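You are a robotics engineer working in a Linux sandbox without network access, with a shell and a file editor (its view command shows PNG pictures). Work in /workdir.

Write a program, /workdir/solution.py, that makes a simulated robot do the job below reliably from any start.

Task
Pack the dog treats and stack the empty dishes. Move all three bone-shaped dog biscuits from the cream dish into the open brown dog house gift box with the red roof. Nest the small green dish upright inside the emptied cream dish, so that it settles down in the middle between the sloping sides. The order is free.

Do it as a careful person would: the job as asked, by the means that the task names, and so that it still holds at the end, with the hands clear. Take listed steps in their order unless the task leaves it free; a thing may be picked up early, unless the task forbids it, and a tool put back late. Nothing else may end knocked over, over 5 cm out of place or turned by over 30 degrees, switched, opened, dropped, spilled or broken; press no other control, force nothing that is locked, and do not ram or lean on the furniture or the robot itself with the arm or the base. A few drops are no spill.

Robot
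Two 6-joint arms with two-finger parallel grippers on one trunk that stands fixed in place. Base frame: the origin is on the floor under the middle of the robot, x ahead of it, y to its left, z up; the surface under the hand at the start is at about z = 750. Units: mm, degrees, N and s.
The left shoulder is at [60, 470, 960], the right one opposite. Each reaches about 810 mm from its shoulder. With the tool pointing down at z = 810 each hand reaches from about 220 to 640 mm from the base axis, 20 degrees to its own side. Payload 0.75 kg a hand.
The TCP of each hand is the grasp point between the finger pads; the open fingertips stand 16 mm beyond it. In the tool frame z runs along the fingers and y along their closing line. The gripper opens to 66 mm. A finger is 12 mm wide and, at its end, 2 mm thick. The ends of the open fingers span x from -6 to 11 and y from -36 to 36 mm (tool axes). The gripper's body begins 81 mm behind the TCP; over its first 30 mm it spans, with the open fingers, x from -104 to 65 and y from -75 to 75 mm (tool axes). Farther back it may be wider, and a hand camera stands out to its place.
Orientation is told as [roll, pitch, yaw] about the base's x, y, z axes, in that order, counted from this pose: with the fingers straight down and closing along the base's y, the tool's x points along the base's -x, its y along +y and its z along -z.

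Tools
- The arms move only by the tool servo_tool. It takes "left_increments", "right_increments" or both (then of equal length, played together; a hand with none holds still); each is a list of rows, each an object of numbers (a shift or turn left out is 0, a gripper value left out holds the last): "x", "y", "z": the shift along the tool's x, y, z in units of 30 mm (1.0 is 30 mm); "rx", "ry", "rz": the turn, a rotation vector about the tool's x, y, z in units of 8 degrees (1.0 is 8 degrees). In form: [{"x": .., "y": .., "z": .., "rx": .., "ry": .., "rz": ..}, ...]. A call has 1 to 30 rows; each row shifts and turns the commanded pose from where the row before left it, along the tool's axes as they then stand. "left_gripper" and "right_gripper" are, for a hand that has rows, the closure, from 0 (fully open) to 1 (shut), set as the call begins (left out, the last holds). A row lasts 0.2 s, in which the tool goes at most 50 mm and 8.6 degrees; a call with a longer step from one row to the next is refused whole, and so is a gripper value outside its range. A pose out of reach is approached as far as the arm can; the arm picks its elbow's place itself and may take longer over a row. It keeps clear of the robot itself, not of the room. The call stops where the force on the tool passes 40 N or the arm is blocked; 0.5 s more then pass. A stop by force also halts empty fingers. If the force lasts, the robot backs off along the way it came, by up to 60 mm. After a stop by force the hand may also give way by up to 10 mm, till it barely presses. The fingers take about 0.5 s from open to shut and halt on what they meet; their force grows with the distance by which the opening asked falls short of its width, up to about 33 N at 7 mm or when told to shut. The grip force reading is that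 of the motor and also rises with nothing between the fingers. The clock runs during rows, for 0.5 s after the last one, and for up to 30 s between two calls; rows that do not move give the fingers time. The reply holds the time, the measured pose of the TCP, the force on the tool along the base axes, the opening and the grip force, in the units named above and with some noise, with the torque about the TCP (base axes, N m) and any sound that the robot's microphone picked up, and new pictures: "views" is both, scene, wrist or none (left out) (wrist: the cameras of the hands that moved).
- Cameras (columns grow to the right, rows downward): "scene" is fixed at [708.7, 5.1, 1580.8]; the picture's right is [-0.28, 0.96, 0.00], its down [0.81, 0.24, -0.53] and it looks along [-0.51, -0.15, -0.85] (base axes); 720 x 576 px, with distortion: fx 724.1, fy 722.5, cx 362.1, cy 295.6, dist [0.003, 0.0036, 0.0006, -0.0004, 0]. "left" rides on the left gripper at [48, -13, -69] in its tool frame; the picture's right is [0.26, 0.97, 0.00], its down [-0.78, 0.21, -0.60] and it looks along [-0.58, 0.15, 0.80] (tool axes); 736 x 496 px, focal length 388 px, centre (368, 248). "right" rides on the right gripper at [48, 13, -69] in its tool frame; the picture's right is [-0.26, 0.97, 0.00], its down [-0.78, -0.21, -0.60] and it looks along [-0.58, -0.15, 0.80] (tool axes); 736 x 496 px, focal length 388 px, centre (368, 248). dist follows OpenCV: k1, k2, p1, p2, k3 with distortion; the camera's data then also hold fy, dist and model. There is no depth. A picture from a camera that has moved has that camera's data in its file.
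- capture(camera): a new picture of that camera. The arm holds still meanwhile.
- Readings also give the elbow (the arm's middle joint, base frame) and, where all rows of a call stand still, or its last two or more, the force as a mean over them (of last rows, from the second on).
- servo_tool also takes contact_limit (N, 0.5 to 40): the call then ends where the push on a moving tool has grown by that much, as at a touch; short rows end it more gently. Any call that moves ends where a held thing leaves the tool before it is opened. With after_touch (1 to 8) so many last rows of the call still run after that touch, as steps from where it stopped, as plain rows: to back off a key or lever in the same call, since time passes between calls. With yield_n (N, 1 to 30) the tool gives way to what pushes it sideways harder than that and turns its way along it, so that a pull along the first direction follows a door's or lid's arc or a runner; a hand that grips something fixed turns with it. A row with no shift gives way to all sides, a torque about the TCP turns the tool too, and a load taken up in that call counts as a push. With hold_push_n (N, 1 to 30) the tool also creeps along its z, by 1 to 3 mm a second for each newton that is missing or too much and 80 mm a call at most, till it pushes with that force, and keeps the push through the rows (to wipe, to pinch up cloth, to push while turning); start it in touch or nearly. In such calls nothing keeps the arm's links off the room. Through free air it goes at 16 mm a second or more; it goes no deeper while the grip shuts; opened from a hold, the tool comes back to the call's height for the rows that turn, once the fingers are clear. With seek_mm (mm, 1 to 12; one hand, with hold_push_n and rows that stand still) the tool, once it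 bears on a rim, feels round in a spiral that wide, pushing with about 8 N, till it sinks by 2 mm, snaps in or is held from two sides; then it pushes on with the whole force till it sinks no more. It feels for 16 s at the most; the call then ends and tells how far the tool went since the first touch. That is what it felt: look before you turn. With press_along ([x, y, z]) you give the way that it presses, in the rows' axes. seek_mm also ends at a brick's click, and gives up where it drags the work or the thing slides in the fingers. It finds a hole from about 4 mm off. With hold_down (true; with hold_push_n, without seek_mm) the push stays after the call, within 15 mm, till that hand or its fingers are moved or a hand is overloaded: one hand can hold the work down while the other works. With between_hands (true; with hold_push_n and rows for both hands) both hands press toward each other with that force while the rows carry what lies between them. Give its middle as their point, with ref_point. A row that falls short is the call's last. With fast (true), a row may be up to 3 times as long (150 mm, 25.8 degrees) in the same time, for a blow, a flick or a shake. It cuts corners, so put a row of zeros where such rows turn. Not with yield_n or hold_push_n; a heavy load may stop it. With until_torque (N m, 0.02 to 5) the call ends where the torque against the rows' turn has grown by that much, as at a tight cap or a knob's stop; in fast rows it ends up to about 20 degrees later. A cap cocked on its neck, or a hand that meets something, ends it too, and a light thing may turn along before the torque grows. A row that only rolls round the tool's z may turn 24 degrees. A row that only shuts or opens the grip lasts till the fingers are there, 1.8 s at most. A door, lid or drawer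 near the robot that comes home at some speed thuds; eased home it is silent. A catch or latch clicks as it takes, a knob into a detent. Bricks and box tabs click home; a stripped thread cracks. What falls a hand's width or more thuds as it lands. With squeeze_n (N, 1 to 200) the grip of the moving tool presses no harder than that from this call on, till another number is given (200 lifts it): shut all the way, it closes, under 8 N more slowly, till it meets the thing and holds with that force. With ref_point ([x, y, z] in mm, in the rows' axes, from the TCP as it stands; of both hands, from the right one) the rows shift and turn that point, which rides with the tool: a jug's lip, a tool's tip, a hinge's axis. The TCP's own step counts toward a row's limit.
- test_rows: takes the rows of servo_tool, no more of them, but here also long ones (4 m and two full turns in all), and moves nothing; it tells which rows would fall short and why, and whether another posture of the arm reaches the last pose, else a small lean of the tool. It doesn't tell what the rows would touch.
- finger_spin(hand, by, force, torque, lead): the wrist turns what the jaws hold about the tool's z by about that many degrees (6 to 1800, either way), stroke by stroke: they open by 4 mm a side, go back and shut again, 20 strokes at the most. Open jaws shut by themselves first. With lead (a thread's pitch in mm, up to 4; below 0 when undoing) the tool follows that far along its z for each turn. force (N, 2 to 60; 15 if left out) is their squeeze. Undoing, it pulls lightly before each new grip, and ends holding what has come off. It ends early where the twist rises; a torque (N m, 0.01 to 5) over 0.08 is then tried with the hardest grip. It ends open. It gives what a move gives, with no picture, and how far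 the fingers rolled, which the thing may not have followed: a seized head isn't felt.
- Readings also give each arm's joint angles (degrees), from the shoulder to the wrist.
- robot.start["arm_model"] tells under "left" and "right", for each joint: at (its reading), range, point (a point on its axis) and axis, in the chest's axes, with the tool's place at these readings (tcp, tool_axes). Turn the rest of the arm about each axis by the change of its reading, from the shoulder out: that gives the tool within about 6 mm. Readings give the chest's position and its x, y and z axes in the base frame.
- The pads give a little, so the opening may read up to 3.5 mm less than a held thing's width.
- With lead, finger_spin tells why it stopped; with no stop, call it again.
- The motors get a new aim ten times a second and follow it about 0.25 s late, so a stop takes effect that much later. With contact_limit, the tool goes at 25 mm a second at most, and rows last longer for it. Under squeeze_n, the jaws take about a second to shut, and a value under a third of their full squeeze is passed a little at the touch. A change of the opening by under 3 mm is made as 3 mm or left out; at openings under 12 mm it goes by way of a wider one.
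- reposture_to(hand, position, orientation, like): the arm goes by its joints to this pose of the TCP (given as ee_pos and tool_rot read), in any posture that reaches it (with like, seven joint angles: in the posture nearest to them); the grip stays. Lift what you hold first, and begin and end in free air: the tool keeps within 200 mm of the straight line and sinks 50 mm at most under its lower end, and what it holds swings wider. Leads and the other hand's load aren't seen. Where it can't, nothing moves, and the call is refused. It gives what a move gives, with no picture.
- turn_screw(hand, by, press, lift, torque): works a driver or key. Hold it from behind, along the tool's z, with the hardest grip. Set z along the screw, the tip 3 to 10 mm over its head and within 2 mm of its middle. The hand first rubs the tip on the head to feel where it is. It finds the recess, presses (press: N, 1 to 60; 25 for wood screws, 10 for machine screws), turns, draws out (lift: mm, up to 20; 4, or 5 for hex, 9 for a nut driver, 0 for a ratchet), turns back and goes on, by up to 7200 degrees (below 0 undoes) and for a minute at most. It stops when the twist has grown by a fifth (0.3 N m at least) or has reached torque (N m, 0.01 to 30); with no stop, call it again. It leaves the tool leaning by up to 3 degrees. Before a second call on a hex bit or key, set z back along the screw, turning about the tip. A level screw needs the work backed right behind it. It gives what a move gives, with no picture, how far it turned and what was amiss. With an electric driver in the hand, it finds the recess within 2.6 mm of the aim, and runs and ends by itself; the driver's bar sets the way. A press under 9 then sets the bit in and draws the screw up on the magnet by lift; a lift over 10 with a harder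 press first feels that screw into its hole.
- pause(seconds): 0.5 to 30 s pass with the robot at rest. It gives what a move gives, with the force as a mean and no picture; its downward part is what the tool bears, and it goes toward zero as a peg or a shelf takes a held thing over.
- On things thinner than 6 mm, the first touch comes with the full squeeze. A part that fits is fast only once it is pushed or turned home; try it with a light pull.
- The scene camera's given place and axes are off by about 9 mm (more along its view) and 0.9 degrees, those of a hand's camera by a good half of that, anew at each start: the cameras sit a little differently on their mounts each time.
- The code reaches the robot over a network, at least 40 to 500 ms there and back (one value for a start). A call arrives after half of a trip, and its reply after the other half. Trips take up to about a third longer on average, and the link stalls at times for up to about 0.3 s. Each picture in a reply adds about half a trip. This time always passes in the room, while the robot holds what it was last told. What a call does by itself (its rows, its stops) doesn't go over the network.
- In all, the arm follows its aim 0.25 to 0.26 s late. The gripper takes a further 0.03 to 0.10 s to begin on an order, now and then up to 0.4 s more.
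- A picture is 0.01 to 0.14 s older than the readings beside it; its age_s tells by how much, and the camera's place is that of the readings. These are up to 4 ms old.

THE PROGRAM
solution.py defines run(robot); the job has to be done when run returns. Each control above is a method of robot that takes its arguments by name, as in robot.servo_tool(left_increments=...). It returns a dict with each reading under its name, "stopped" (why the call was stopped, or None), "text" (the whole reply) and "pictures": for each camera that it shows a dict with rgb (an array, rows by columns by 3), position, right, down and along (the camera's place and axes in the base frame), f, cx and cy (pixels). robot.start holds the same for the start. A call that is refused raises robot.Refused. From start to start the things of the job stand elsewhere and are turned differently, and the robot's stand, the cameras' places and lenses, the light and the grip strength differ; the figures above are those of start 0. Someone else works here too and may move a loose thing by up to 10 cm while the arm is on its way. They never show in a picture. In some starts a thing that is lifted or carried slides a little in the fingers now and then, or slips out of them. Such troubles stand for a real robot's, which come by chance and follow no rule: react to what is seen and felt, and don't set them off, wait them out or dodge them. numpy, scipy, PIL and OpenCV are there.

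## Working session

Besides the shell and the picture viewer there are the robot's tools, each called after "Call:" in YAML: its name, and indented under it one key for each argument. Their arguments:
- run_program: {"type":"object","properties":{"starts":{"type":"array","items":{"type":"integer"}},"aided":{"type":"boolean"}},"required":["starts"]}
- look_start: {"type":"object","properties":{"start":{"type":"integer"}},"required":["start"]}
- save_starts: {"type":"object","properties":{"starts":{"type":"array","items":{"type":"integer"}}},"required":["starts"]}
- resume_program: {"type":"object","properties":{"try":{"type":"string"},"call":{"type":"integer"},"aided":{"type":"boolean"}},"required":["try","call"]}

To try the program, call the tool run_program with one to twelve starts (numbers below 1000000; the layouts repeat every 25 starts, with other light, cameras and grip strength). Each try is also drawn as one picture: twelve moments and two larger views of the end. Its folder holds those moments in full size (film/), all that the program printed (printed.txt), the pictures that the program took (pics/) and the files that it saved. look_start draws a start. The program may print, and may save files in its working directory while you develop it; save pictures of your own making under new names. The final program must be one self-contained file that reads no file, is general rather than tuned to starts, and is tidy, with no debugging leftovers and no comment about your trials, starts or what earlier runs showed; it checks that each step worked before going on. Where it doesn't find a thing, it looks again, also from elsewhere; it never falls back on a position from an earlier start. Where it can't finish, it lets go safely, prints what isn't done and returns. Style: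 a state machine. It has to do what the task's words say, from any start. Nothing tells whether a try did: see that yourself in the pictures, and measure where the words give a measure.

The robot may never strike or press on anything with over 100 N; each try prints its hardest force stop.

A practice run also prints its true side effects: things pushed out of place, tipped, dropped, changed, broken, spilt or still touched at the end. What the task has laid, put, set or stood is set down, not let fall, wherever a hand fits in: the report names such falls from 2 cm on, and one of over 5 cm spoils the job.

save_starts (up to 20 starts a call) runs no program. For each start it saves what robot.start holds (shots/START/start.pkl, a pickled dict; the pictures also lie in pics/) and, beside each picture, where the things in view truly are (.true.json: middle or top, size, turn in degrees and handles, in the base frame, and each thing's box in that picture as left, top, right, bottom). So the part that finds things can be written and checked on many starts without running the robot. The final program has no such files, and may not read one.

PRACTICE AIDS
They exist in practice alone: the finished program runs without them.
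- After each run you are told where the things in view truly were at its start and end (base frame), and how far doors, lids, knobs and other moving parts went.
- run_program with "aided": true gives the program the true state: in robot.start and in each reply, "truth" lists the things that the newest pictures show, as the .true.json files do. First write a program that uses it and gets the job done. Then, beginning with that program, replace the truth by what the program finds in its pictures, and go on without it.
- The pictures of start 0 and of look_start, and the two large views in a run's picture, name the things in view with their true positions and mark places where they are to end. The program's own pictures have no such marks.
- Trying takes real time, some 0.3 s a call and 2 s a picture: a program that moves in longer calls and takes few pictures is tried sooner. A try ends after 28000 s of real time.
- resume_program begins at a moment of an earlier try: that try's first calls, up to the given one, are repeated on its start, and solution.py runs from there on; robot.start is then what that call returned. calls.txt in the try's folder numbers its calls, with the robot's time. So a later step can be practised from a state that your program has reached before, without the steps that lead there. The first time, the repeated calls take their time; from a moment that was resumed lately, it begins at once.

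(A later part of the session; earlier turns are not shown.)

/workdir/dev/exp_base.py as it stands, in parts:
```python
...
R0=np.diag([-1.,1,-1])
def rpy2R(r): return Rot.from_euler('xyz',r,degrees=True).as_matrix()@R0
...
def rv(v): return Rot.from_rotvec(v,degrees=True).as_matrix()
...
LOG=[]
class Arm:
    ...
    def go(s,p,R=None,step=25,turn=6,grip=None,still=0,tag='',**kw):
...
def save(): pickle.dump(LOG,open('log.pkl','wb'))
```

```bash
cd /workdir/runs/003_start0; ls . film pics | head -80; cut -c1-260 printed.txt | grep -v "^\[{" | head -120; head -5 calls.txt
```

```text
.:
calls.txt
film
film.png
log.pkl
pics
printed.txt
solution.py

film:
00_0s.png
01_9s.png
02_14s.png
03_24s.png
04_30s.png
05_40s.png
06_41s.png
07_44s.png
08_46s.png
09_51s.png
10_52s.png
11_55s.png

pics:
000_left.json
000_left.png
000_right.json
000_right.png
000_scene.json
000_scene.png
002_right.json
002_right.png
002_scene.json
002_scene.png
003_right.json
003_right.png
047_right.json
047_right.png
047_scene.json
047_scene.png
048_right.json
048_right.png
048_scene.json
048_scene.png
049_right.json
049_right.png
049_scene.json
049_scene.png
050_right.json
050_right.png
050_scene.json
050_scene.png
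051_right.json
051_right.png
051_scene.json
051_scene.png
052_right.json
052_right.png
052_scene.json
052_scene.png
053_right.json
053_right.png
053_scene.json
053_scene.png
054_right.json
054_right.png
054_scene.json
054_scene.png
055_right.json
055_right.png
055_scene.json
055_scene.png
dict_keys(['stopped', 'text', 'time_s', 'left_ee_pos', 'left_tool_rot', 'left_wrist_force', 'left_wrist_torque', 'left_opening', 'left_grasp_force', 'left_joint angles', 'left_elbow', 'right_ee_pos', 'right_tool_rot', 'right_wrist_force', 'right_wrist_torque',
 left t=2.6 cmd [ 300.  300. 1050.] err [ 2.  -2.7 -1.6] rot [-0.2  0.2  0.2] F [10.1 -7.3  3.1] open 66.0 0.0 q [ 35.3 -11.6   0.  105.    0.3  86.7  35.4] None
 right t=3.5 cmd [ 370.2 -274.1 1061.3] err [ 0.4  0.3 -0.2] rot [-0.3  0.2  0.2] F [6.5 2.8 4.1] open 66.0 0.0 q [32.3  1.7  0.  87.8 -0.1 90.8 32.1] None
time_s: 3.5
left_ee_pos: [301.6, 298.3, 1048.1]
left_tool_rot: [-0.2, 0.3, 0.2]
left_wrist_force: [8.9, -8.3, 2.3]
left_wrist_torque: [-0.12, -0.39, 0.03]
left_opening: 66.0
left_grasp_force: 0.0
left_joint angles: [35.2, -11.7, 0.0, 105.2, 0.4, 86.7, 35.3]
left_elbow: [57.8, 472.0, 1265.9]
right_ee_pos: [370.6, -273.8, 1061.1]
right_tool_rot: [-0.3, 0.2, 0.2]
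right_wrist_force: [6.5, 2.8, 4.1]
right_wrist_torque: [-0.11, 0.32, 0.02]
right_opening: 66.0
right_grasp_force: 0.0
right_joint angles: [32.3, 1.7, 0.0, 87.8, -0.1, 90.8, 32.1]
right_elbow: [118.0, -432.8, 1257.9]
right joints allow a turn about the tool's z of: [140.0, -200.0]
chest position: [-0.1, 0.1, 960.0]
chest axes: [[1.0, 0.0, 0.0], [0.0, 1.0, 0.0], [0.0, 0.0, 1.0]]
dict_keys(['stopped', 'text', 'time_s', 'left_ee_pos', 'left_tool_rot', 'left_wrist_force', 'left_wrist_torque', 'left_opening', 'left_grasp_force', 'left_joint angles', 'left_elbow', 'right_ee_pos', 'right_tool_rot', 'right_wrist_force', 'right_wrist_torque',
 right t=5.7 cmd [ 330. -150.  950.] err [ 0.9 -2.6  4.1] rot [ 0.  -0.2  0.1] F [ -7.2 -10.3   0.1] open 66.0 0.0 q [49.6 13.7  0.  92.5 -0.1 73.8 49.5] None
 right t=7.6 cmd [ 330. -150.  950.] err [ 0.7 -1.7  3.9] rot [ 0.  -0.2  0.1] F [-6.3 -8.7  0.8] open 66.0 0.0 q [49.7 13.8  0.  92.4 -0.1 73.7 49.6] None
 right t=8.5 cmd [ 332. -150.  950.] err [-1.2 -1.4  2.9] rot [-0.1 -0.2  0.1] F [-11.  -11.1  -1.9] open 66.0 0.0 q [49.7 13.9  0.  92.4 -0.1 73.7 49.6] None
 right t=9.3 cmd [ 334. -150.  950.] err [-1.2 -1.   3. ] rot [ 0.  -0.2  0. ] F [-10.7 -11.2  -2.5] open 66.0 0.0 q [49.6 14.2  0.  92.  -0.1 73.7 49.5] None
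 right t=10.1 cmd [ 336. -150.  950.] err [-1.4 -1.   2.9] rot [ 0.1 -0.3  0.1] F [-10.9 -11.7  -3.6] open 66.0 0.0 q [49.4 14.3  0.  91.8 -0.1 73.7 49.3] None
 right t=11.0 cmd [ 338. -150.  950.] err [-2.  -0.8  2.1] rot [ 0.  -0.3  0.1] F [ -9.9 -12.2  -2.9] open 66.0 0.1 q [49.2 14.6  0.  91.6 -0.2 73.7 49.1] None
 right t=11.8 cmd [ 340. -150.  950.] err [-1.3 -0.7  2.2] rot [ 0.1 -0.4  0.1] F [-10.9 -12.1  -3.4] open 66.0 0.1 q [49.  14.8  0.  91.2 -0.2 73.7 48.9] None
 right t=12.7 cmd [ 342. -150.  950.] err [-1.5 -0.6  2.6] rot [ 0.1 -0.4  0.1] F [-11.4 -11.8  -3.9] open 66.0 0.0 q [48.8 15.   0.  90.8 -0.2 73.8 48.6] None
 right t=13.5 cmd [ 340. -150.  950.] err [ 0.7 -0.5  2.7] rot [ 0.2 -0.4  0.1] F [-5.9 -7.3 -2.3] open 66.0 0.1 q [48.8 15.1  0.  90.8 -0.2 73.8 48.6] None
 right t=14.3 cmd [ 338. -150.  950.] err [1.9 0.2 2.8] rot [ 0.1 -0.4  0.2] F [0.9 0.9 3.5] open 66.0 0.1 q [48.9 15.1  0.  90.8 -0.2 73.8 48.7] None
 right t=15.2 cmd [ 336. -150.  950.] err [1.8 0.  0.4] rot [-0.1 -0.2  0.2] F [5.8 4.4 4.2] open 66.0 0.0 q [49.1 15.1  0.  91.2 -0.2 73.7 48.9] None
 right t=16.1 cmd [ 334. -150.  950.] err [2.3 0.5 0.2] rot [-0.1 -0.1  0.1] F [5.1 5.8 3. ] open 66.0 0.0 q [49.3 15.1  0.  91.3 -0.2 73.7 49.2] None
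 right t=16.9 cmd [ 332. -150.  950.] err [ 2.1 -0.3 -2.4] rot [-0.5  0.1  0.1] F [7.7 8.1 2.9] open 66.0 0.1 q [49.5 15.1  0.  91.7 -0.2 73.7 49.4] None
 right t=17.7 cmd [ 330. -150.  950.] err [ 2.3  0.1 -3.4] rot [-0.6  0.2  0.1] F [7.7 8.3 3. ] open 66.0 0.0 q [49.7 15.1  0.  92.  -0.2 73.5 49.6] None
 right t=18.6 cmd [ 330. -150.  952.] err [ 2.1 -0.1 -5.6] rot [-0.6  0.2  0.1] F [ 6.6  7.1 -1.3] open 66.0 0.1 q [49.7 15.1  0.  92.1 -0.2 73.5 49.6] None
 right t=19.4 cmd [ 330. -150.  954.] err [ 1.1 -1.  -7.7] rot [-0.9  0.5  0.1] F [ 0.2  0.5 -5. ] open 66.0 0.0 q [49.7 15.   0.  92.1 -0.2 73.9 49.6] None
 right t=20.3 cmd [ 330. -150.  956.] err [ 0.7 -1.4 -9.4] rot [-1.   0.6  0.1] F [-0.4 -2.2 -6.2] open 66.0 0.0 q [49.7 15.   0.  92.  -0.2 74.1 49.6] None
 right t=21.1 cmd [ 330. -150.  958.] err [  0.   -2.1 -11.2] rot [-1.2  0.7  0.1] F [-1.4 -2.8 -7.1] open 66.0 0.1 q [49.7 15.   0.  92.  -0.2 74.4 49.6] None
 right t=21.9 cmd [ 330. -150.  960.] err [  0.5  -1.8 -10.7] rot [-1.2  0.8  0.1] F [-1.4 -2.  -8.7] open 66.0 0.0 q [49.7 15.   0.  91.5 -0.2 74.9 49.6] None
 right t=22.8 cmd [ 330. -150.  962.] err [  0.1  -2.2 -12.2] rot [-1.3  0.9  0.1] F [ 0.9 -0.1 -7.8] open 66.0 0.0 q [49.7 15.   0.  91.5 -0.2 75.2 49.6] None
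 right t=23.6 cmd [ 330. -150.  960.] err [ 0.4 -1.5 -9.4] rot [-1.3  0.8  0.1] F [ 0.7 -0.9 -6.4] open 66.0 0.1 q [49.7 14.9  0.  91.3 -0.2 75.3 49.6] None
 right t=24.5 cmd [ 330. -150.  958.] err [ 1.1 -0.8 -7. ] rot [-1.   0.6  0.1] F [ 5.5  6.8 -1.1] open 66.0 0.0 q [49.7 14.9  0.  91.3 -0.2 75.  49.6] None
 right t=25.3 cmd [ 330. -150.  956.] err [ 1.8  0.1 -5. ] rot [-0.8  0.4  0.1] F [7.9 8.  1.4] open 66.0 0.1 q [49.8 14.9  0.  91.3 -0.2 74.6 49.6] None
 right t=26.1 cmd [ 330. -150.  954.] err [ 2.1  0.2 -3.7] rot [-0.6  0.2  0.2] F [8.  9.3 2.6] open 66.0 0.1 q [49.8 14.9  0.  91.5 -0.2 74.2 49.6] None
 right t=27.0 cmd [ 330. -150.  952.] err [ 1.6 -0.1 -3.6] rot [-0.6  0.2  0.1] F [8.  8.2 3.1] open 66.0 0.0 q [49.8 14.9  0.  91.9 -0.2 73.9 49.6] None
 right t=27.9 cmd [ 330. -150.  950.] err [ 1.9  0.3 -2.8] rot [-0.5  0.1  0.1] F [7.2 7.4 3.4] open 66.0 0.1 q [49.8 14.9  0.  92.1 -0.2 73.5 49.6] None
 right t=28.7 cmd [ 330. -148.  950.] err [ 1.7 -1.6 -2.9] rot [-0.5  0.1  0.1] F [ 2.6  1.9 -0.9] open 66.0 0.1 q [49.8 14.9  0.  92.1 -0.2 73.4 49.7] None
 right t=29.5 cmd [ 330. -146.  950.] err [ 0.7 -2.6 -2.7] rot [-0.4  0.1  0.2] F [-5.  -8.1 -5. ] open 66.0 0.0 q [50.  14.9  0.  92.1 -0.2 73.5 49.8] None
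 right t=30.4 cmd [ 330. -144.  950.] err [ 0.4 -2.2 -0.9] rot [-0.2 -0.1  0.2] F [-8.3 -9.9 -3.4] open 66.0 0.1 q [50.2 14.9  0.  91.8 -0.2 73.5 50. ] None
 right t=31.2 cmd [ 330. -142.  950.] err [ 0.7 -2.2  1.5] rot [ 0.  -0.3  0.2] F [ -8.9 -11.7  -4. ] open 66.0 0.2 q [50.4 14.9  0.  91.3 -0.2 73.6 50.2] None
 right t=32.1 cmd [ 330. -140.  950.] err [ 1.  -2.2  1.8] rot [ 0.1 -0.4  0.2] F [-10.3 -12.6  -3.5] open 66.0 0.0 q [50.5 15.1  0.  90.9 -0.2 73.7 50.3] None
 right t=32.9 cmd [ 330. -138.  950.] err [ 0.4 -2.1  1.9] rot [ 0.1 -0.4  0.2] F [-10.7 -13.   -4.2] open 66.0 0.1 q [50.8 15.4  0.  90.5 -0.2 73.9 50.6] None
 right t=33.7 cmd [ 330. -140.  950.] err [0.5 0.  2. ] rot [ 0.1 -0.4  0.2] F [-3.3 -2.6  0.7] open 66.0 0.0 q [50.8 15.4  0.  90.4 -0.2 73.9 50.6] None
 right t=34.6 cmd [ 330. -142.  950.] err [0.9 1.2 1.5] rot [ 0.  -0.3  0.1] F [3.6 5.  4.3] open 66.0 0.1 q [50.7 15.4  0.  90.5 -0.2 73.9 50.6] None
 right t=35.4 cmd [ 330. -144.  950.] err [1.2 1.9 0.5] rot [-0.1 -0.2  0.1] F [4.4 6.4 4.3] open 66.0 0.0 q [50.5 15.4  0.  90.7 -0.2 73.9 50.4] None
 right t=36.3 cmd [ 330. -146.  950.] err [ 1.   1.7 -1.5] rot [-0.3 -0.   0.1] F [5.6 8.  3.6] open 66.0 0.0 q [50.3 15.4  0.  91.1 -0.2 73.8 50.2] None
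 right t=37.1 cmd [ 330. -148.  950.] err [ 0.4  1.2 -3.9] rot [-0.6  0.2  0.1] F [ 6.6 10.3  3.3] open 66.0 0.1 q [50.2 15.4  0.  91.7 -0.2 73.6 50.1] None
 right t=38.0 cmd [ 330. -150.  950.] err [ 0.3  1.2 -5.9] rot [-0.8  0.4  0.1] F [ 9.3 11.4  1.9] open 66.0 0.1 q [50.  15.4  0.  92.1 -0.2 73.5 50. ] None
 right t=40.0 cmd [300.   0. 900.] err [ 1.  -2.9  1.7] rot [-0.2 -0.3  0.2] F [-10.1 -20.6  -2.2] open 66.0 0.1 q [62.8 37.9  0.  63.4 -0.3 78.7 62.7] None
 right t=41.3 cmd [300.   0. 850.] err [3.9 0.7 5.2] rot [ 0.2 -0.8  0.3] F [2.  3.1 5.1] open 46.0 0.1 q [62.9 41.2  0.  66.6 -0.6 71.7 62.8] None
 right t=42.5 cmd [300.   0. 810.] err [3.8 0.7 6. ] rot [ 0.3 -0.9 -0.1] F [1.8 2.9 5.1] open 26.0 0.1 q [62.9 44.3  0.  68.8 -0.7 66.3 63.2] None
 right t=44.3 cmd [300.   0. 810.] err [3.7 0.4 4.3] rot [ 0.2 -0.8  0. ] F [-2.7 -5.4  3.7] open 13.0 0.1 q [62.9 44.4  0.  68.9 -0.6 66.2 63. ] None
 right t=46.1 cmd [300.   0. 810.] err [ 3.1 -0.1  2.7] rot [ 0.1 -0.7  0. ] F [3.4 5.  3.7] open 0.0 25.9 q [62.9 44.4  0.  69.1 -0.6 66.  63. ] None
 right t=48.2 cmd [300.   0. 950.] err [  1.5  -3.1 -22.7] rot [-2.5  0.5 -0.2] F [ 0.6  0.3 -8.2] open 65.8 0.2 q [62.9 39.2  0.  56.2 -0.6 87.1 63. ] None
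 right t=50.8 cmd [440. -70. 950.] err [ -0.1   0.3 -16.3] rot [-2.   1.  -0.1] F [15.8 17.2  0.2] open 65.8 0.0 q [46.9 29.2  0.  74.1 -1.4 58.9  2.5] None
 right t=52.3 cmd [560.   0. 950.] err [-66.8 -38.9   1.3] rot [ 7.6 -8.1  0.2] F [-20.3 -19.4  -3.7] open 65.8 0.0 q [45.  54.6  0.  23.4 -0.4 90.9 -0.3] None
time_s: 52.3
left_ee_pos: [299.3, 300.5, 1049.7]
left_tool_rot: [-0.4, 0.3, 0.3]
left_wrist_force: [2.0, -1.5, 0.0]
left_wrist_torque: [-0.01, -0.02, -0.02]
left_opening: 66.0
left_grasp_force: 0.0
left_joint angles: [35.0, -12.4, 0.0, 105.5, 0.5, 86.9, 35.3]
left_elbow: [54.9, 473.1, 1266.2]
right_ee_pos: [493.2, -38.9, 951.3]
right_tool_rot: [-0.4, -11.1, 45.2]
right_wrist_force: [-20.3, -19.4, -3.7]
right_wrist_torque: [0.13, -0.29, -0.03]
right_opening: 65.8
right_grasp_force: 0.0
right_joint angles: [45.0, 54.6, 0.0, 23.4, -0.4, 90.9, -0.3]
right_elbow: [257.1, -273.0, 1085.0]
right hand out of reach, approached as far as the arm can: row 3 (row 3: the arm is stretched; short by 7.0 mm and 1.0 degrees)
right joints allow a turn about the tool's z of: [170.0, -170.0]
chest position: [-0.1, 0.1, 960.0]
chest axes: [[1.0, 0.0, 0.0], [0.0, 1.0, 0.0], [0.0, 0.0, 1.0]]
 right t=54.3 cmd [440. -70. 950.] err [-61.4 -37.7 -38.5] rot [ 6.4 -7.   0.2] F [12.4 14.1 -0.9] open 65.8 0.0 q [49.1 22.3  0.  88.5 -1.2 59.8  4.4] None
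time_s: 54.3
left_ee_pos: [299.3, 300.2, 1049.7]
left_tool_rot: [-0.4, 0.2, 0.3]
left_wrist_force: [2.4, -1.8, -0.1]
left_wrist_torque: [0.03, -0.04, 0.03]
left_opening: 66.0
left_grasp_force: 0.1
left_joint angles: [35.0, -12.4, 0.0, 105.5, 0.5, 86.9, 35.3]
left_elbow: [55.1, 474.2, 1265.9]
right_ee_pos: [378.6, -107.7, 911.5]
right_tool_rot: [-0.4, -9.5, 45.2]
right_wrist_force: [12.4, 14.1, -0.9]
right_wrist_torque: [-0.18, 0.25, 0.01]
right_opening: 65.8
right_grasp_force: 0.0
right_joint angles: [49.1, 22.3, 0.0, 88.5, -1.2, 59.8, 4.4]
right_elbow: [171.0, -342.1, 1215.2]
right joints allow a turn about the tool's z of: [170.0, -180.0]
chest position: [-0.1, 0.1, 960.0]
chest axes: [[1.0, 0.0, 0.0], [0.0, 1.0, 0.0], [0.0, 0.0, 1.0]]
{'stopped': None, 'text': 'right hand would fall short: row 1 (row 1: the arm is stretched; short by 165.0 mm and 0.0 degrees; no clear posture reaches the last pose from here)', 'right hand would fall short': 'row 1 (row 1: the arm is stretched; short by 165.
1 2.6 s servo_tool
2 3.5 s servo_tool
3 5.7 s servo_tool
4 7.6 s servo_tool
5 8.5 s servo_tool
```

View /workdir/runs/003_start0/film.png

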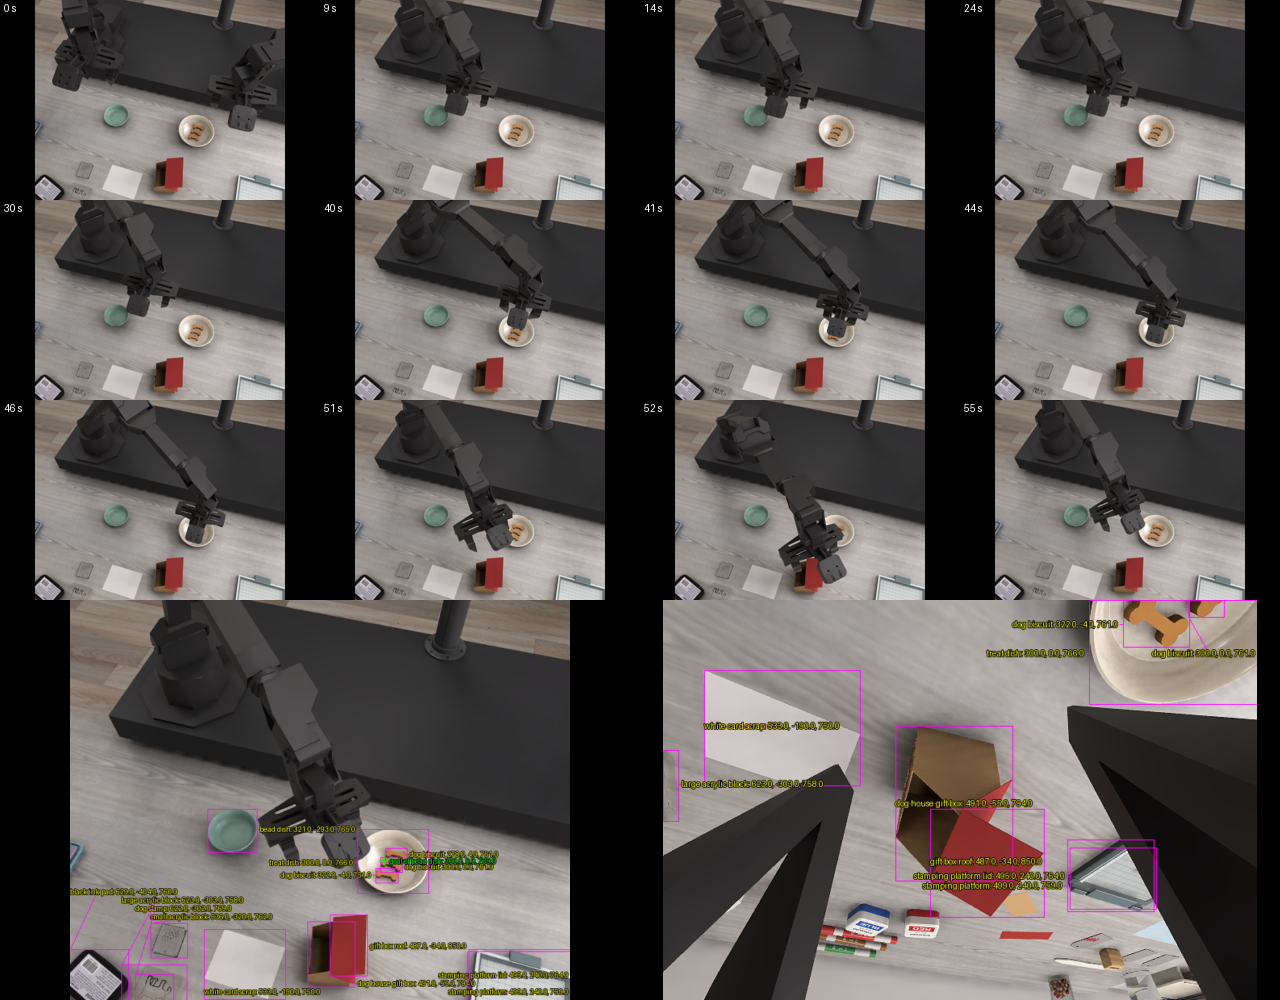

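```bash
cd /workdir; cat > dev/mont.py <<'E'
import sys,cv2,numpy as np
def mont(ims,cols=3,scale=1.0,out='/tmp/a.png',labels=None):
    ims=[cv2.resize(i,None,fx=scale,fy=scale,interpolation=cv2.INTER_AREA if scale<1 else cv2.INTER_CUBIC) if scale!=1 else i.copy() for i in ims]
    h=max(i.shape[0] for i in ims);w=max(i.shape[1] for i in ims)
    rows=(len(ims)+cols-1)//cols
    m=np.zeros((rows*h,cols*w,3),np.uint8)
    for k,i in enumerate(ims):
        i=np.ascontiguousarray(i)
        if labels: cv2.putText(i,str(labels[k]),(4,16),0,0.55,(0,255,255),2)
        m[k//cols*h:k//cols*h+i.shape[0],k%cols*w:k%cols*w+i.shape[1]]=i
    cv2.imwrite(out,m)
if __name__=='__main__':
    cols=int(sys.argv[1]);sc=float(sys.argv[2]);fs=sys.argv[3:]
    mont([cv2.imread(f) for f in fs],cols,sc,labels=[f.split('/')[-1][:-4] for f in fs])
E
python3 dev/mont.py 3 0.85 runs/003_start0/pics/0{47,48,49,50,51,53}_right.png
```

```text
(no output)
```

View /tmp/a.png

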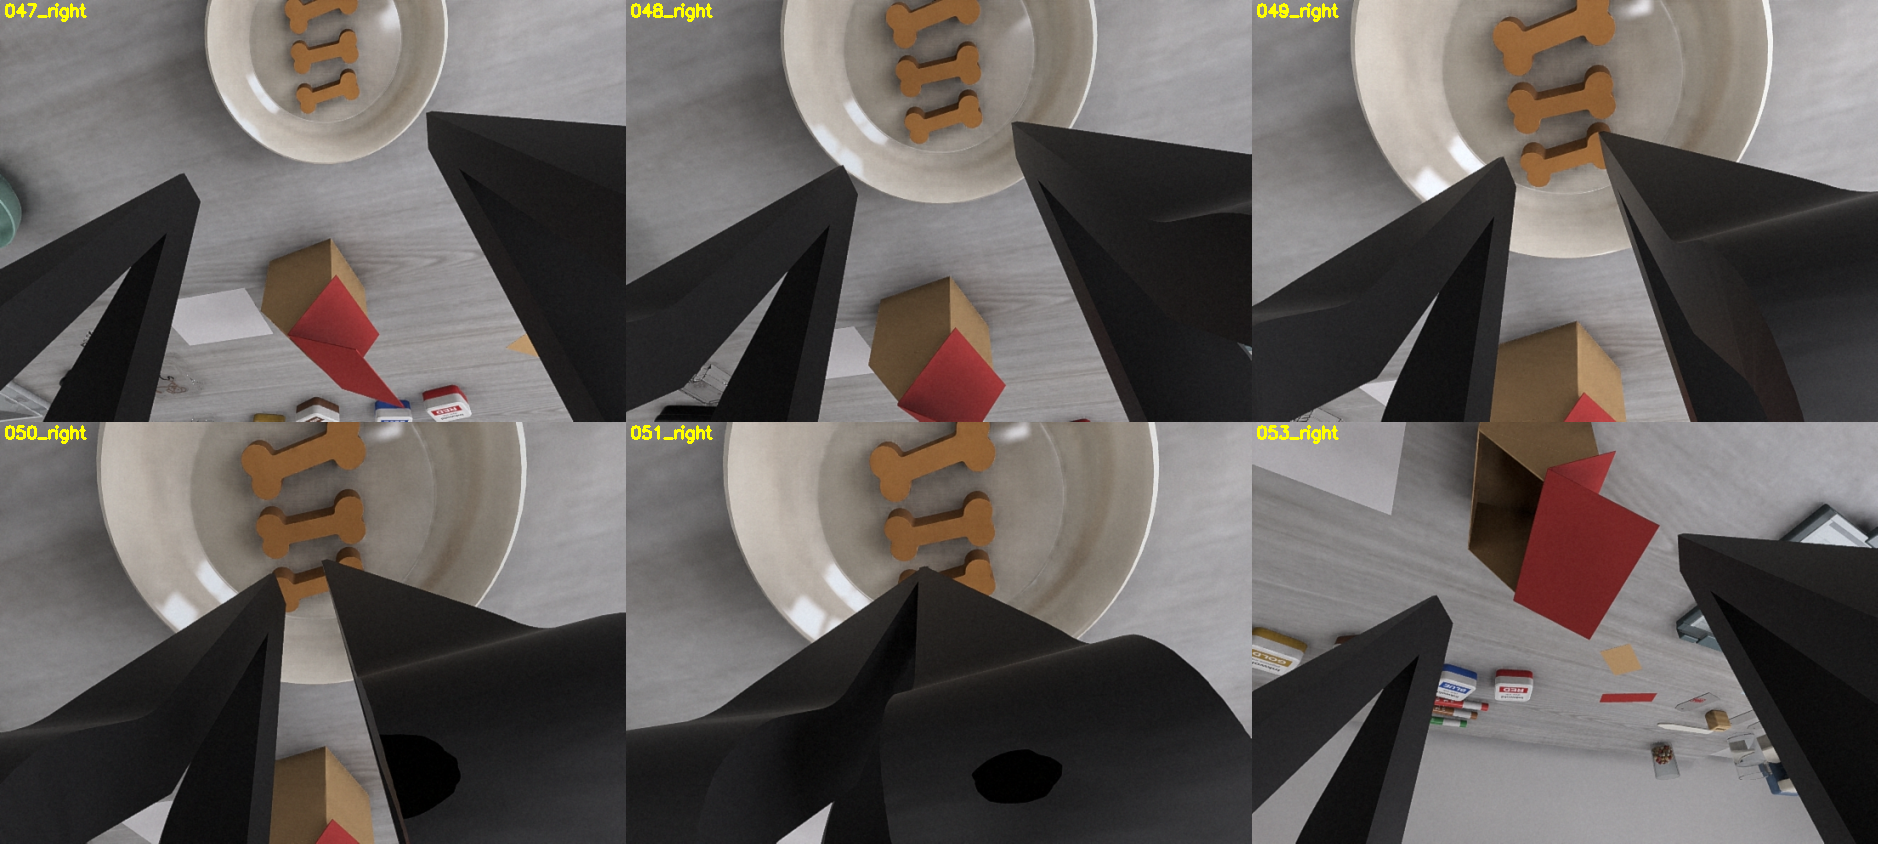

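```bash
cd /workdir; cat > dev/e2.py <<'E'
def run(robot):
    LOG.append(dict(tag='start',o=robot.start))
    a=Arm(robot,'right'); b=Arm(robot,'left')
    b.go([300,330,1050],R0)
    cam=robot.start['pictures']['scene']
    P=np.array([570,-70,1230.])
    v=P-cam['position']; v/=np.linalg.norm(v)
    z=np.array([0.78,0.62,0]); z=z-v*(z@v); z/=np.linalg.norm(z)
    x=-v; y=np.cross(z,x)
    R=np.stack([x,y,z],1)
    if R[2,0]>0: R=R@rv([0,0,180])
    a.go([450,-200,1150],rpy2R([0,-45,40]))
    a.go(P,R,views='both',tag='f0')
    a.go(P,R,views='both',grip=0.8,still=3,tag='f0')
    for k in (30,60,90):
        a.go(P,R@rv([0,0,k]),views='both',tag='f%d'%k)
    a.go(P,R@rv([0,0,-90]),views='both',tag='f-90')
    a.go(P,R,grip=0)
    a.go([400,-200,1050],rpy2R([0,0,30]))
    for p,r in [([440,-100,960],[0,0,45]),([470,-120,920],[0,0,90]),([470,-140,900],[0,0,102]),([480,-90,900],[0,0,102]),([440,-70,900],[0,0,12]),([480,-100,900],[-20,0,12]),([490,-90,890],[-20,0,12]),([490,-60,930],[0,-10,-30]),([480,-30,930],[0,-10,-60]),([400,-200,950],[0,0,45]),([300,-293,880],[0,0,0]),([300,-293,830],[0,0,0]),([280,-293,830],[0,0,0]),([240,-293,860],[0,0,0]),([260,0,900],[0,0,0]),([260,0,850],[0,0,0]),([280,0,830],[0,0,0]),([300,-30,850],[0,0,90]),([300,0,820],[0,0,90])]:
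        a.go(p,rpy2R(r),views='wrist',tag='v')
    save()
E
cat dev/exp_base.py dev/e2.py > solution.py
```

```text
(no output)
```

Call:
run_program:
  starts: [0]

```text
start 0: the program ran to its end; ended at 66 s after 29 calls; force stops 0; side effects: none; picture: runs/004_start0/film.png
truly, at the start (base frame, mm): dog biscuit middle [278.0, 4.0, 761.0], turned -87.0 degrees; dog house gift box middle [491.0, -55.0, 794.0], turned 12.0 degrees; dog biscuit middle [300.0, 0.0, 761.0], turned -94.0 degrees; dog biscuit middle [322.0, -4.0, 761.0], turned -88.0 degrees; bead dish middle [321.0, -293.0, 765.0], turned -139.0 degrees; treat dish middle [300.0, 0.0, 766.0], turned -90.0 degrees; gift box roof middle [487.0, -34.0, 850.0], turned to 200.0 degrees (shut 0.0, open 200.0); small acrylic block middle [536.0, -320.0, 762.0], turned -85.0 degrees; stamping platform lid middle [495.0, 240.0, 764.0], turned to -0.3 degrees (shut 0.0, open 180.0); stamping platform middle [499.0, 240.0, 759.0], turned -90.0 degrees; woof word stamp middle [515.0, 235.0, 760.0], turned 90.0 degrees; white card scrap middle [533.0, -190.0, 750.0], its own corners [[491.0, -135.0, 750.0], [491.0, -243.0, 750.0], [575.0, -244.0, 750.0], [575.0, -136.0, 750.0]], 100% lying open; dog stamp middle [622.0, -302.0, 769.0], turned -90.0 degrees; large acrylic block middle [623.0, -303.0, 758.0], turned 90.0 degrees; black ink pad middle [629.0, -404.0, 760.0], turned -109.0 degrees; black ink pad lid middle [629.0, -404.0, 755.0], turned -109.0 degrees
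truly, at the end (base frame, mm): dog biscuit middle [278.0, 4.0, 761.0], turned -87.0 degrees; dog house gift box middle [491.0, -55.0, 794.0], turned 12.0 degrees; dog biscuit middle [300.0, 0.0, 761.0], turned -94.0 degrees; dog biscuit middle [322.0, -4.0, 761.0], turned -88.0 degrees; bead dish middle [321.0, -293.0, 765.0], turned -139.0 degrees; treat dish middle [300.0, 0.0, 766.0], turned -90.0 degrees; gift box roof middle [487.0, -34.0, 850.0], turned to 200.0 degrees (shut 0.0, open 200.0); white card scrap middle [533.0, -190.0, 750.0], its own corners [[491.0, -135.0, 750.0], [491.0, -243.0, 750.0], [575.0, -244.0, 750.0], [575.0, -136.0, 750.0]], 100% lying open; small acrylic block middle [536.0, -320.0, 762.0], turned -85.0 degrees; cream card middle [440.0, 430.0, 750.0], its own corners [[400.0, 480.0, 750.0], [407.0, 375.0, 750.0], [481.0, 380.0, 750.0], [473.0, 485.0, 750.0]], 100% lying open; stamping platform lid middle [495.0, 240.0, 764.0], turned to -0.3 degrees (shut 0.0, open 180.0); stamping platform middle [499.0, 240.0, 759.0], turned -90.0 degrees; woof word stamp middle [515.0, 235.0, 760.0], turned 90.0 degrees; dog stamp middle [622.0, -302.0, 769.0], turned -90.0 degrees; large acrylic block middle [623.0, -303.0, 758.0], turned 90.0 degrees; kraft card middle [450.0, 560.0, 750.0], its own corners [[418.0, 615.0, 750.0], [409.0, 511.0, 750.0], [482.0, 504.0, 750.0], [492.0, 609.0, 750.0]], 100% lying open
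truly, parts that move: gift box roof turns from 0 (shut) to 200 (open) degrees: 200 at the start, 200 to 200 on the way, 200 at the end; stamping platform lid turns from 0 (shut) to 180 (open) degrees: -0.3 at the start, -0.3 to -0.3 on the way, -0.3 at the end
 43.7  -0.3  87.5 -59.9] None
v right t=39.9 cmd [440. -70. 900.] err [  0.1  -2.3 -19. ] rot [-1.5  1.1  0.2] F [18.6 18.1 -2.1] open 66.0 0.0 q [46.4 46.9  0.  50.9 -0.2 84.1 34.1] None
v right t=41.5 cmd [ 480. -100.  900.] err [-3.9  1.4  0.2] rot [ 2.1  0.7 -0. ] F [-10.8 -12.5   0.3] open 66.0 0.0 q [ 46.9  63.4   0.   17.1 -15.3 109.4  31. ] None
v right t=42.4 cmd [490. -90. 890.] err [-13.4  -8.2  11.8] rot [ 2.1  0.1 -0.1] F [-10.4 -11.6  -1.2] open 66.0 0.1 q [ 47.   63.7   0.   16.3 -15.7 109.6  31. ] None
v right t=44.7 cmd [490. -60. 930.] err [-13.4 -10.8  -9.8] rot [ 0.3  1.9 -0. ] F [26.  26.7  3.2] open 66.0 0.0 q [46.6 51.7  0.  34.8 -8.1 92.3 76.1] None
v right t=46.1 cmd [480. -30. 930.] err [ -8.5 -26.8  13.3] rot [ 2.3 -0.1 16.6] F [ -9.5 -11.1  -0.5] open 66.0 0.0 q [ 48.   59.2   0.   15.6  -8.6 103.7  89.2] None
v right t=50.5 cmd [ 400. -200.  950.] err [ 45.4 -41.   -7.1] rot [ 1.7  1.3 16.7] F [15.9  9.9 -1.9] open 66.0 0.0 q [ 29.8  20.4   0.   84.7   2.1  75.5 -32.5] None
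v right t=52.8 cmd [ 300. -293.  880.] err [ 74.4 -63.8  -6.1] rot [ 2.1  1.2 17.7] F [14.5  5.4 -4.1] open 66.0 0.2 q [ 18.4   6.9   0.  119.3   2.9  54.7  -0.9] None
v right t=54.0 cmd [ 300. -293.  830.] err [ 77.7 -62.9   5.5] rot [ 2.5 -1.  17. ] F [ 3.  -0.8  5.6] open 66.0 0.1 q [ 18.4  11.1   0.  122.7   3.2  44.8  -0.9] None
v right t=54.9 cmd [ 280. -293.  830.] err [ 75.  -69.6  -5.9] rot [ 2.1  0.7 17. ] F [13.3  3.6 -6.4] open 66.0 0.1 q [ 18.6  10.3   0.  127.1   3.3  43.1  -0.9] None
v right t=56.0 cmd [ 240. -293.  860.] err [ 78.9 -80.7  -5.1] rot [ 2.4  0.2 17.1] F [12.1  4.1 -6.1] open 66.0 0.0 q [ 18.7  -0.5   0.  133.8   3.3  46.5  -0.7] None
v right t=59.1 cmd [260.   0. 900.] err [ -7.6 -93.6  11.3] rot [ 2.2 -0.5 16.9] F [ -6.1 -14.3  -1.9] open 66.0 0.0 q [62.5 16.2  0.  97.5  1.  64.3 45.1] None
v right t=60.2 cmd [260.   0. 850.] err [ -5.1 -88.4  16.8] rot [ 2.4 -0.8 16.8] F [1.  1.6 5.5] open 66.0 0.2 q [62.6 20.8  0.  99.9  1.  56.9 45.2] None
v right t=61.4 cmd [280.   0. 830.] err [-10.6 -85.1  12.6] rot [ 1.8 -0.3 16.9] F [ -6.9 -11.6   2.9] open 66.0 0.1 q [61.1 25.2  0.  98.   1.  55.3 43.6] None
v right t=65.1 cmd [300. -30. 850.] err [ -2.7 -78.9  -4.9] rot [ 0.5  0.8 16.8] F [ 2.1  4.8 -8. ] open 66.0 0.1 q [ 56.3  24.9   0.   97.9   1.1  57.4 -51.1] None
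v right t=66.2 cmd [300.   0. 820.] err [ -9.5 -80.7  12.5] rot [ 1.6 -0.2 16.9] F [ -7.5 -12.1   3.8] open 66.0 0.1 q [ 59.   28.5   0.   94.3   1.1  55.8 -48.6] None
```

```bash
cd /workdir; head -9 runs/004_start0/printed.txt | cut -c1-200; python3 - <<'E'
import sys; sys.path.insert(0,'dev')
import pickle,numpy as np,cv2
from mont import mont
L=pickle.load(open('runs/004_start0/log.pkl','rb'))
ims=[l['o']['pictures']['scene']['rgb'][...,::-1] for l in L if l['tag'].startswith('f')]
mont([(255*(i/255.)**0.7).astype(np.uint8) for i in ims],3,0.85)
E
```

```text
 left t=2.8 cmd [ 300.  330. 1050.] err [ 1.4 -2.  -2. ] rot [-0.4  0.2  0.2] F [10.4 -6.2  3.1] open 66.0 0.0 q [ 30.1 -14.9   0.  108.2   0.5  86.7  30.3] None
 right t=5.6 cmd [ 450. -200. 1150.] err [ 2.   2.6 -8.6] rot [-0.8  1.  -0.1] F [12.9  9.2  6.6] open 66.0 0.0 q [32.7 -3.5  0.  89.1  6.4 51.2 -9.2] None
f0 right t=7.9 cmd [ 570.  -70. 1230.] err [-1.2 -2.1  2.2] rot [-0.4 -0.  -0.1] F [-19.6 -16.7 -14.4] open 66.0 0.0 q [37.2 25.8  0.  42.8  3.9 45.5  0.5] None
f0 right t=10.1 cmd [ 570.  -70. 1230.] err [-0.6 -1.5  2.2] rot [-0.4 -0.  -0. ] F [-13.9 -11.4  -8.9] open 13.0 0.0 q [37.2 26.1  0.  42.4  3.9 45.7  0.5] None
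f30 right t=11.8 cmd [ 570.  -70. 1230.] err [-0.5 -0.5  0.4] rot [-0.6 -0.2  0.2] F [-19.1 -13.5 -13.8] open 13.0 0.2 q [37.2 26.1  0.  42.7  4.2 45.3 29.9] None
f60 right t=13.7 cmd [ 570.  -70. 1230.] err [-0.3 -0.1  1.6] rot [-0.4 -0.4  0.2] F [4.8 3.6 7.6] open 13.0 0.1 q [37.2 26.1  0.  42.6  4.2 45.1 60. ] None
f90 right t=15.5 cmd [ 570.  -70. 1230.] err [-0.1 -0.3 -0.4] rot [-0.3  0.  -0.1] F [-0.1 -1.2  2.6] open 13.0 0.1 q [37.2 26.2  0.  42.8  4.  45.1 90.5] None
f-90 right t=22.3 cmd [ 570.  -70. 1230.] err [ 0.2  0.1 -2. ] rot [-0.1  0.4 -0.1] F [-9.9 -7.3 -6.6] open 13.0 0.1 q [ 37.2  26.2   0.   42.9   4.   45.1 -89. ] None
 right t=26.1 cmd [ 570.  -70. 1230.] err [-0.2  0.1 -0.3] rot [-0.4 -0.   0.2] F [-4.5 -2.7 -1.5] open 66.0 0.0 q [37.2 26.2  0.  42.6  4.1 45.3  0.3] None
```

View /tmp/a.png

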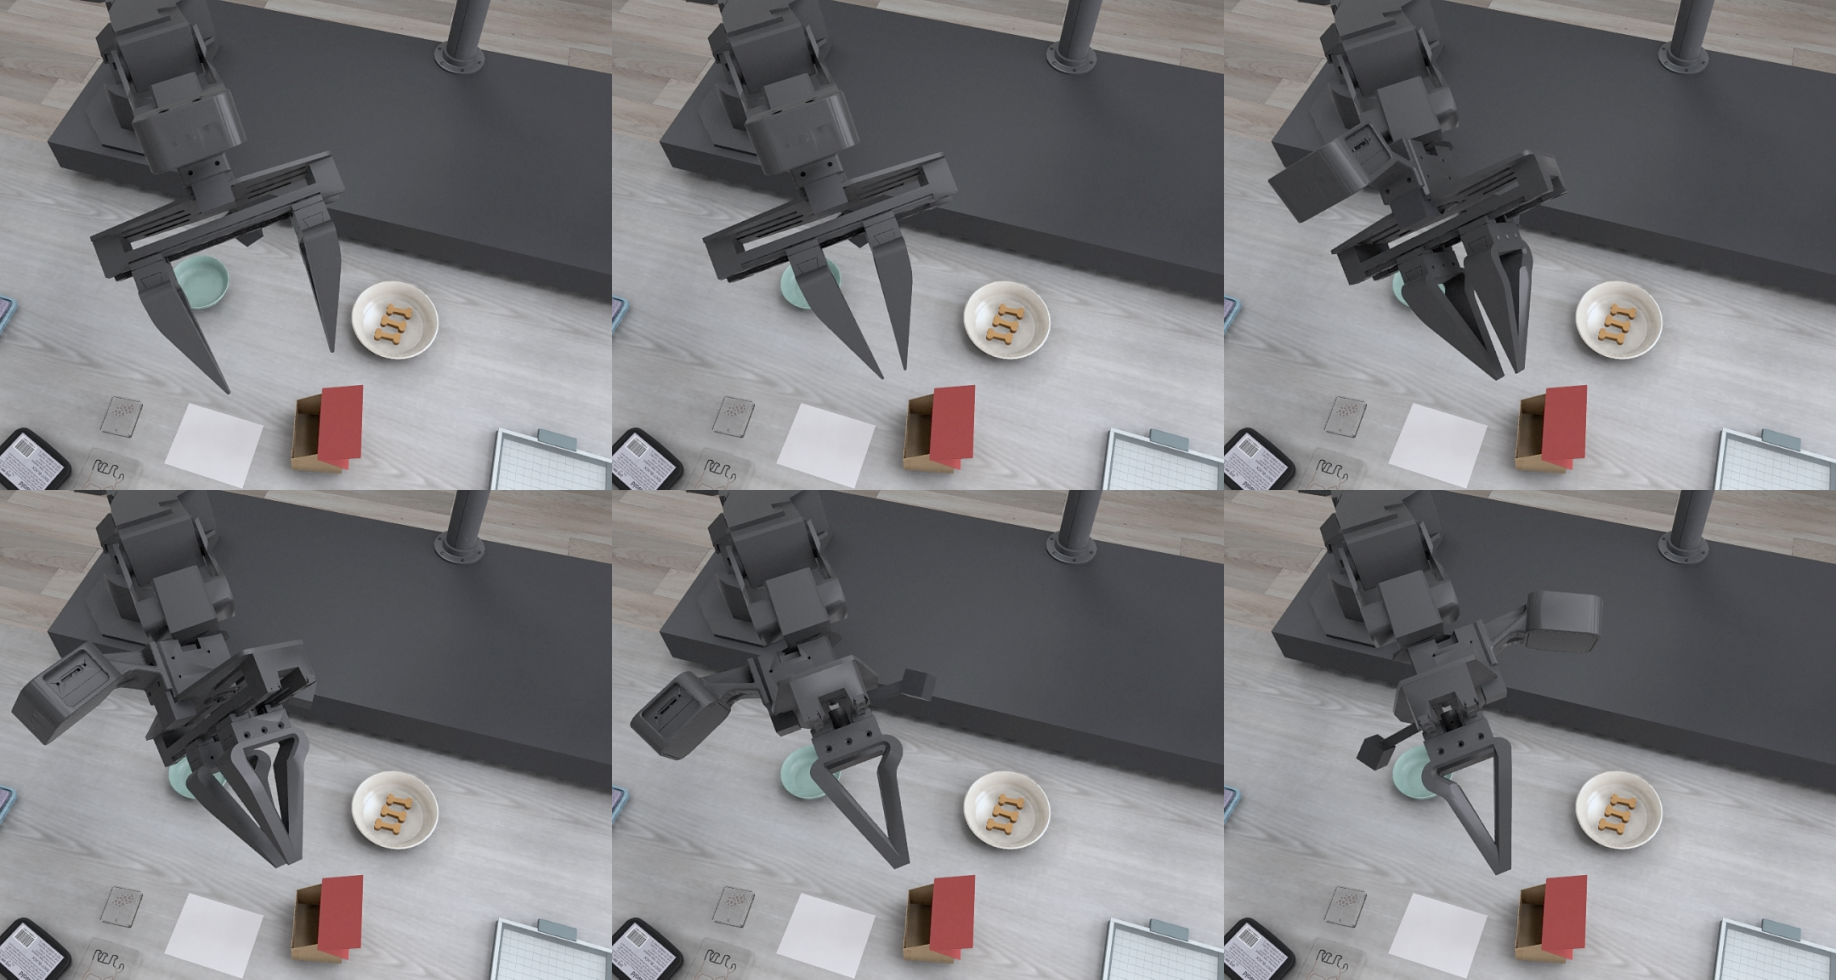

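```bash
cd /workdir; python3 - <<'E'
import sys; sys.path.insert(0,'dev')
import pickle,numpy as np,cv2
from mont import mont
from exp_base import *
L=[l for l in pickle.load(open('runs/004_start0/log.pkl','rb')) if l['tag'].startswith('f')]
def proj(c,P):
    d=P-c['position'];z=d@c['along']
    return np.stack([c['f']*(d@c['right'])/z+c['cx'],c.get('fy',c['f'])*(d@c['down'])/z+c['cy']],-1)
out=[]
S=4
for k,ax,off in [(1,1,0),(4,0,None),(5,0,None)]:
    o=L[k]['o'];c=o['pictures']['scene'];p=np.array(o['right_ee_pos']);R=rpy2R(o['right_tool_rot'])
    u,v=np.meshgrid(np.arange(-80,80,1/S),np.arange(-130,30,1/S))
    T=np.zeros(u.shape+(3,));T[...,ax]=u;T[...,2]=v
    if ax==0:
        s=np.sign((c['position']-p)@R[:,1]);T[...,1]=s*(8+np.clip(16-v,0,70)*0.25)
    else:
        s=np.sign((c['position']-p)@R[:,0]);T[...,0]=s*(4+np.clip(16-v,0,70)*0.25)
    m=proj(c,p+T@R.T).astype(np.float32)
    im=cv2.remap(c['rgb'][...,::-1],m[...,0],m[...,1],cv2.INTER_CUBIC)
    im=(255*(im/255.)**0.6).astype(np.uint8).copy()
    for g in range(-80,80,10):
        cv2.line(im,((g+80)*S,0),((g+80)*S,999),(0,0,255) if g==0 else (0,160,0),1);cv2.putText(im,str(g),((g+80)*S,12),0,0.35,(0,255,255))
    for g in range(-130,30,10):
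        cv2.line(im,(0,(g+130)*S),(999,(g+130)*S),(0,0,255) if g==0 else (0,160,0),1);cv2.putText(im,str(g),(0,(g+130)*S),0,0.35,(0,255,255))
    out.append(im)
mont(out,3,1.0)
E
```

```text
(no output)
```

View /tmp/a.png

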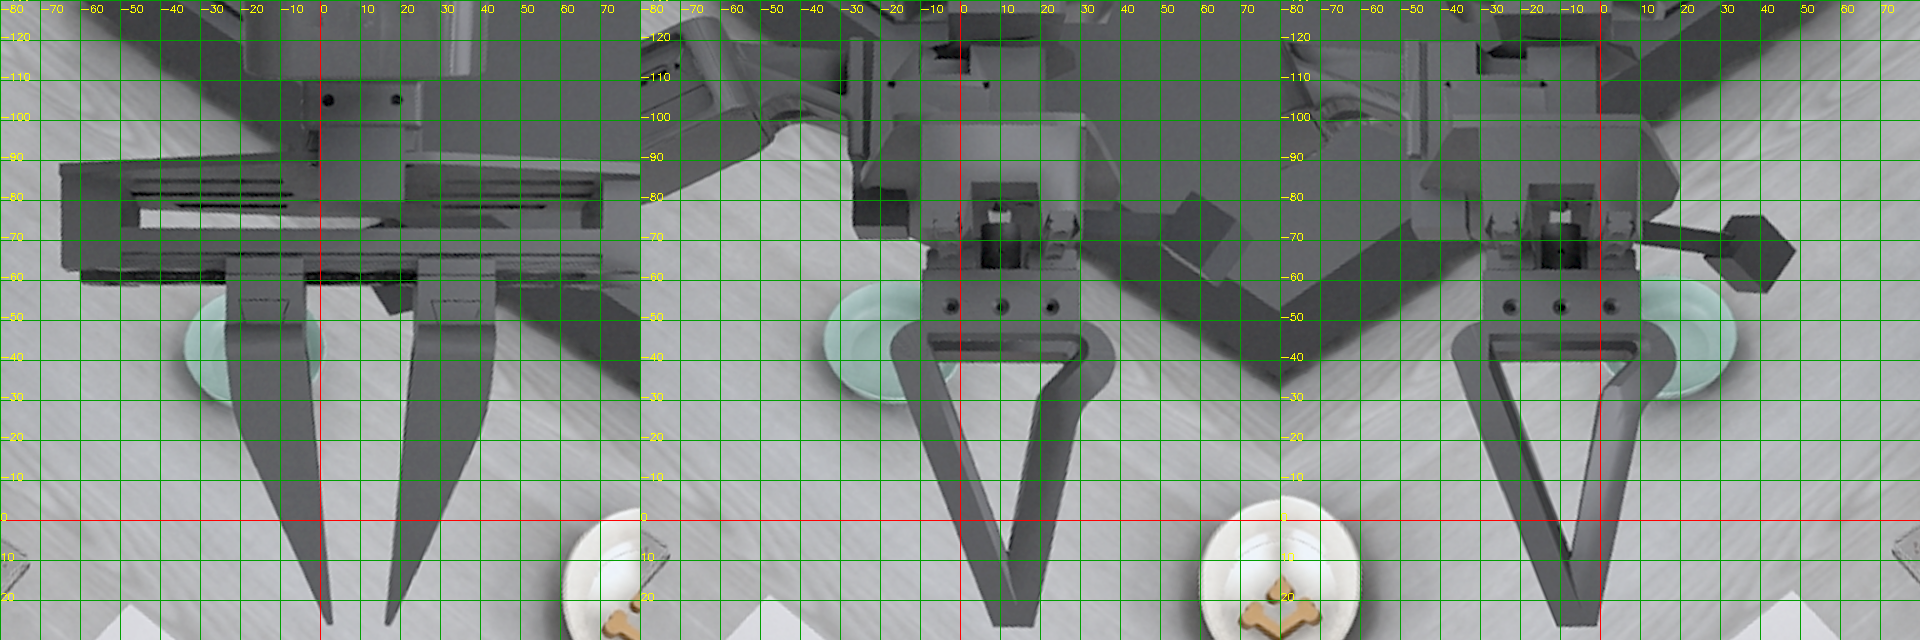

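```bash
cd /workdir; cat > dev/util.py <<'E'
import sys; sys.path.insert(0,'/workdir/dev')
import pickle,numpy as np,cv2,json
from mont import mont
from exp_base import rpy2R,R2rpy,rv,vec,R0
def proj(c,P):
    d=np.asarray(P,float)-c['position'];z=d@c['along']
    return np.stack([c['f']*(d@c['right'])/z+c['cx'],c.get('fy',c['f'])*(d@c['down'])/z+c['cy']],-1)
def poly(im,uv,col=(0,255,0),closed=False,S=1):
    cv2.polylines(im,[np.round((np.asarray(uv)*S+(S-1)/2)*16).astype(np.int32)],closed,col,1,cv2.LINE_AA,4)
def circ(c,r,n=60):
    a=np.linspace(0,2*np.pi,n);return np.stack([c[0]+r*np.cos(a),c[1]+r*np.sin(a),c[2]+0*a],1)
E
python3 - <<'E'
from dev.util import *
L=[l for l in pickle.load(open('runs/003_start0/log.pkl','rb')) if 'right' in l['o']['pictures']]
L+=[l for l in pickle.load(open('runs/004_start0/log.pkl','rb')) if l['tag']=='v']
ims=[]
for k in [3,5,9,12,14,17]:
    o=L[k]['o'];c=o['pictures']['right'];im=c['rgb'][...,::-1].copy()
    p=np.array(o['right_ee_pos']);R=rpy2R(o['right_tool_rot']);g=o['right_opening']
    print(k,p,(c['position']-p)@R,np.round(np.stack([c['right'],c['down'],c['along']])@R,3).tolist())
    poly(im,proj(c,circ([300,0,782],61)))
    for b in ([278,4,766],[300,0,766],[322,-4,766]): poly(im,proj(c,circ(b,2)))
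    for s in(1,-1): poly(im,proj(c,p+np.array([[-11.5,s*(g/2+2.4),-10],[-1.5,s*g/2,16],[8.5,s*g/2,16],[13,s*(g/2+2.4),-10]])@R.T),(0,0,255))
    B=lambda P:np.array([492,-58,750])+np.array(P)@rv([0,0,12]).T
    poly(im,proj(c,B([[-43.5,0,88],[43.5,0,88],[43.5,50,112],[-43.5,50,112]])),closed=True)
    poly(im,proj(c,B([[-40,0,88],[-40,-32,55],[40,-32,55],[40,0,88]])))
    ims.append(im)
mont(ims,3,0.85)
E
```

```text
3 [301.   -2.9 901.7] [ 48.3  12.5 -69.3] [[-0.256, 0.967, -0.001], [-0.776, -0.206, -0.596], [-0.576, -0.152, 0.803]]
5 [303.8   0.7 816. ] [ 48.2  12.9 -69.5] [[-0.256, 0.967, 0.001], [-0.777, -0.206, -0.595], [-0.575, -0.153, 0.804]]
9 [439.9 -69.7 933.7] [ 48.4  12.9 -69.6] [[-0.257, 0.966, -0.002], [-0.776, -0.208, -0.596], [-0.576, -0.152, 0.803]]
12 [ 440.4 -102.   961.6] [ 48.1  13.  -69.5] [[-0.256, 0.967, -0.001], [-0.777, -0.206, -0.595], [-0.576, -0.152, 0.804]]
14 [ 468.9 -140.1  883.2] [ 47.7  13.2 -69.6] [[-0.257, 0.966, -0.002], [-0.775, -0.208, -0.596], [-0.577, -0.152, 0.803]]
17 [476.1 -98.6 900.2] [ 48.4  12.7 -69.5] [[-0.256, 0.967, -0.001], [-0.776, -0.206, -0.596], [-0.576, -0.152, 0.803]]
```

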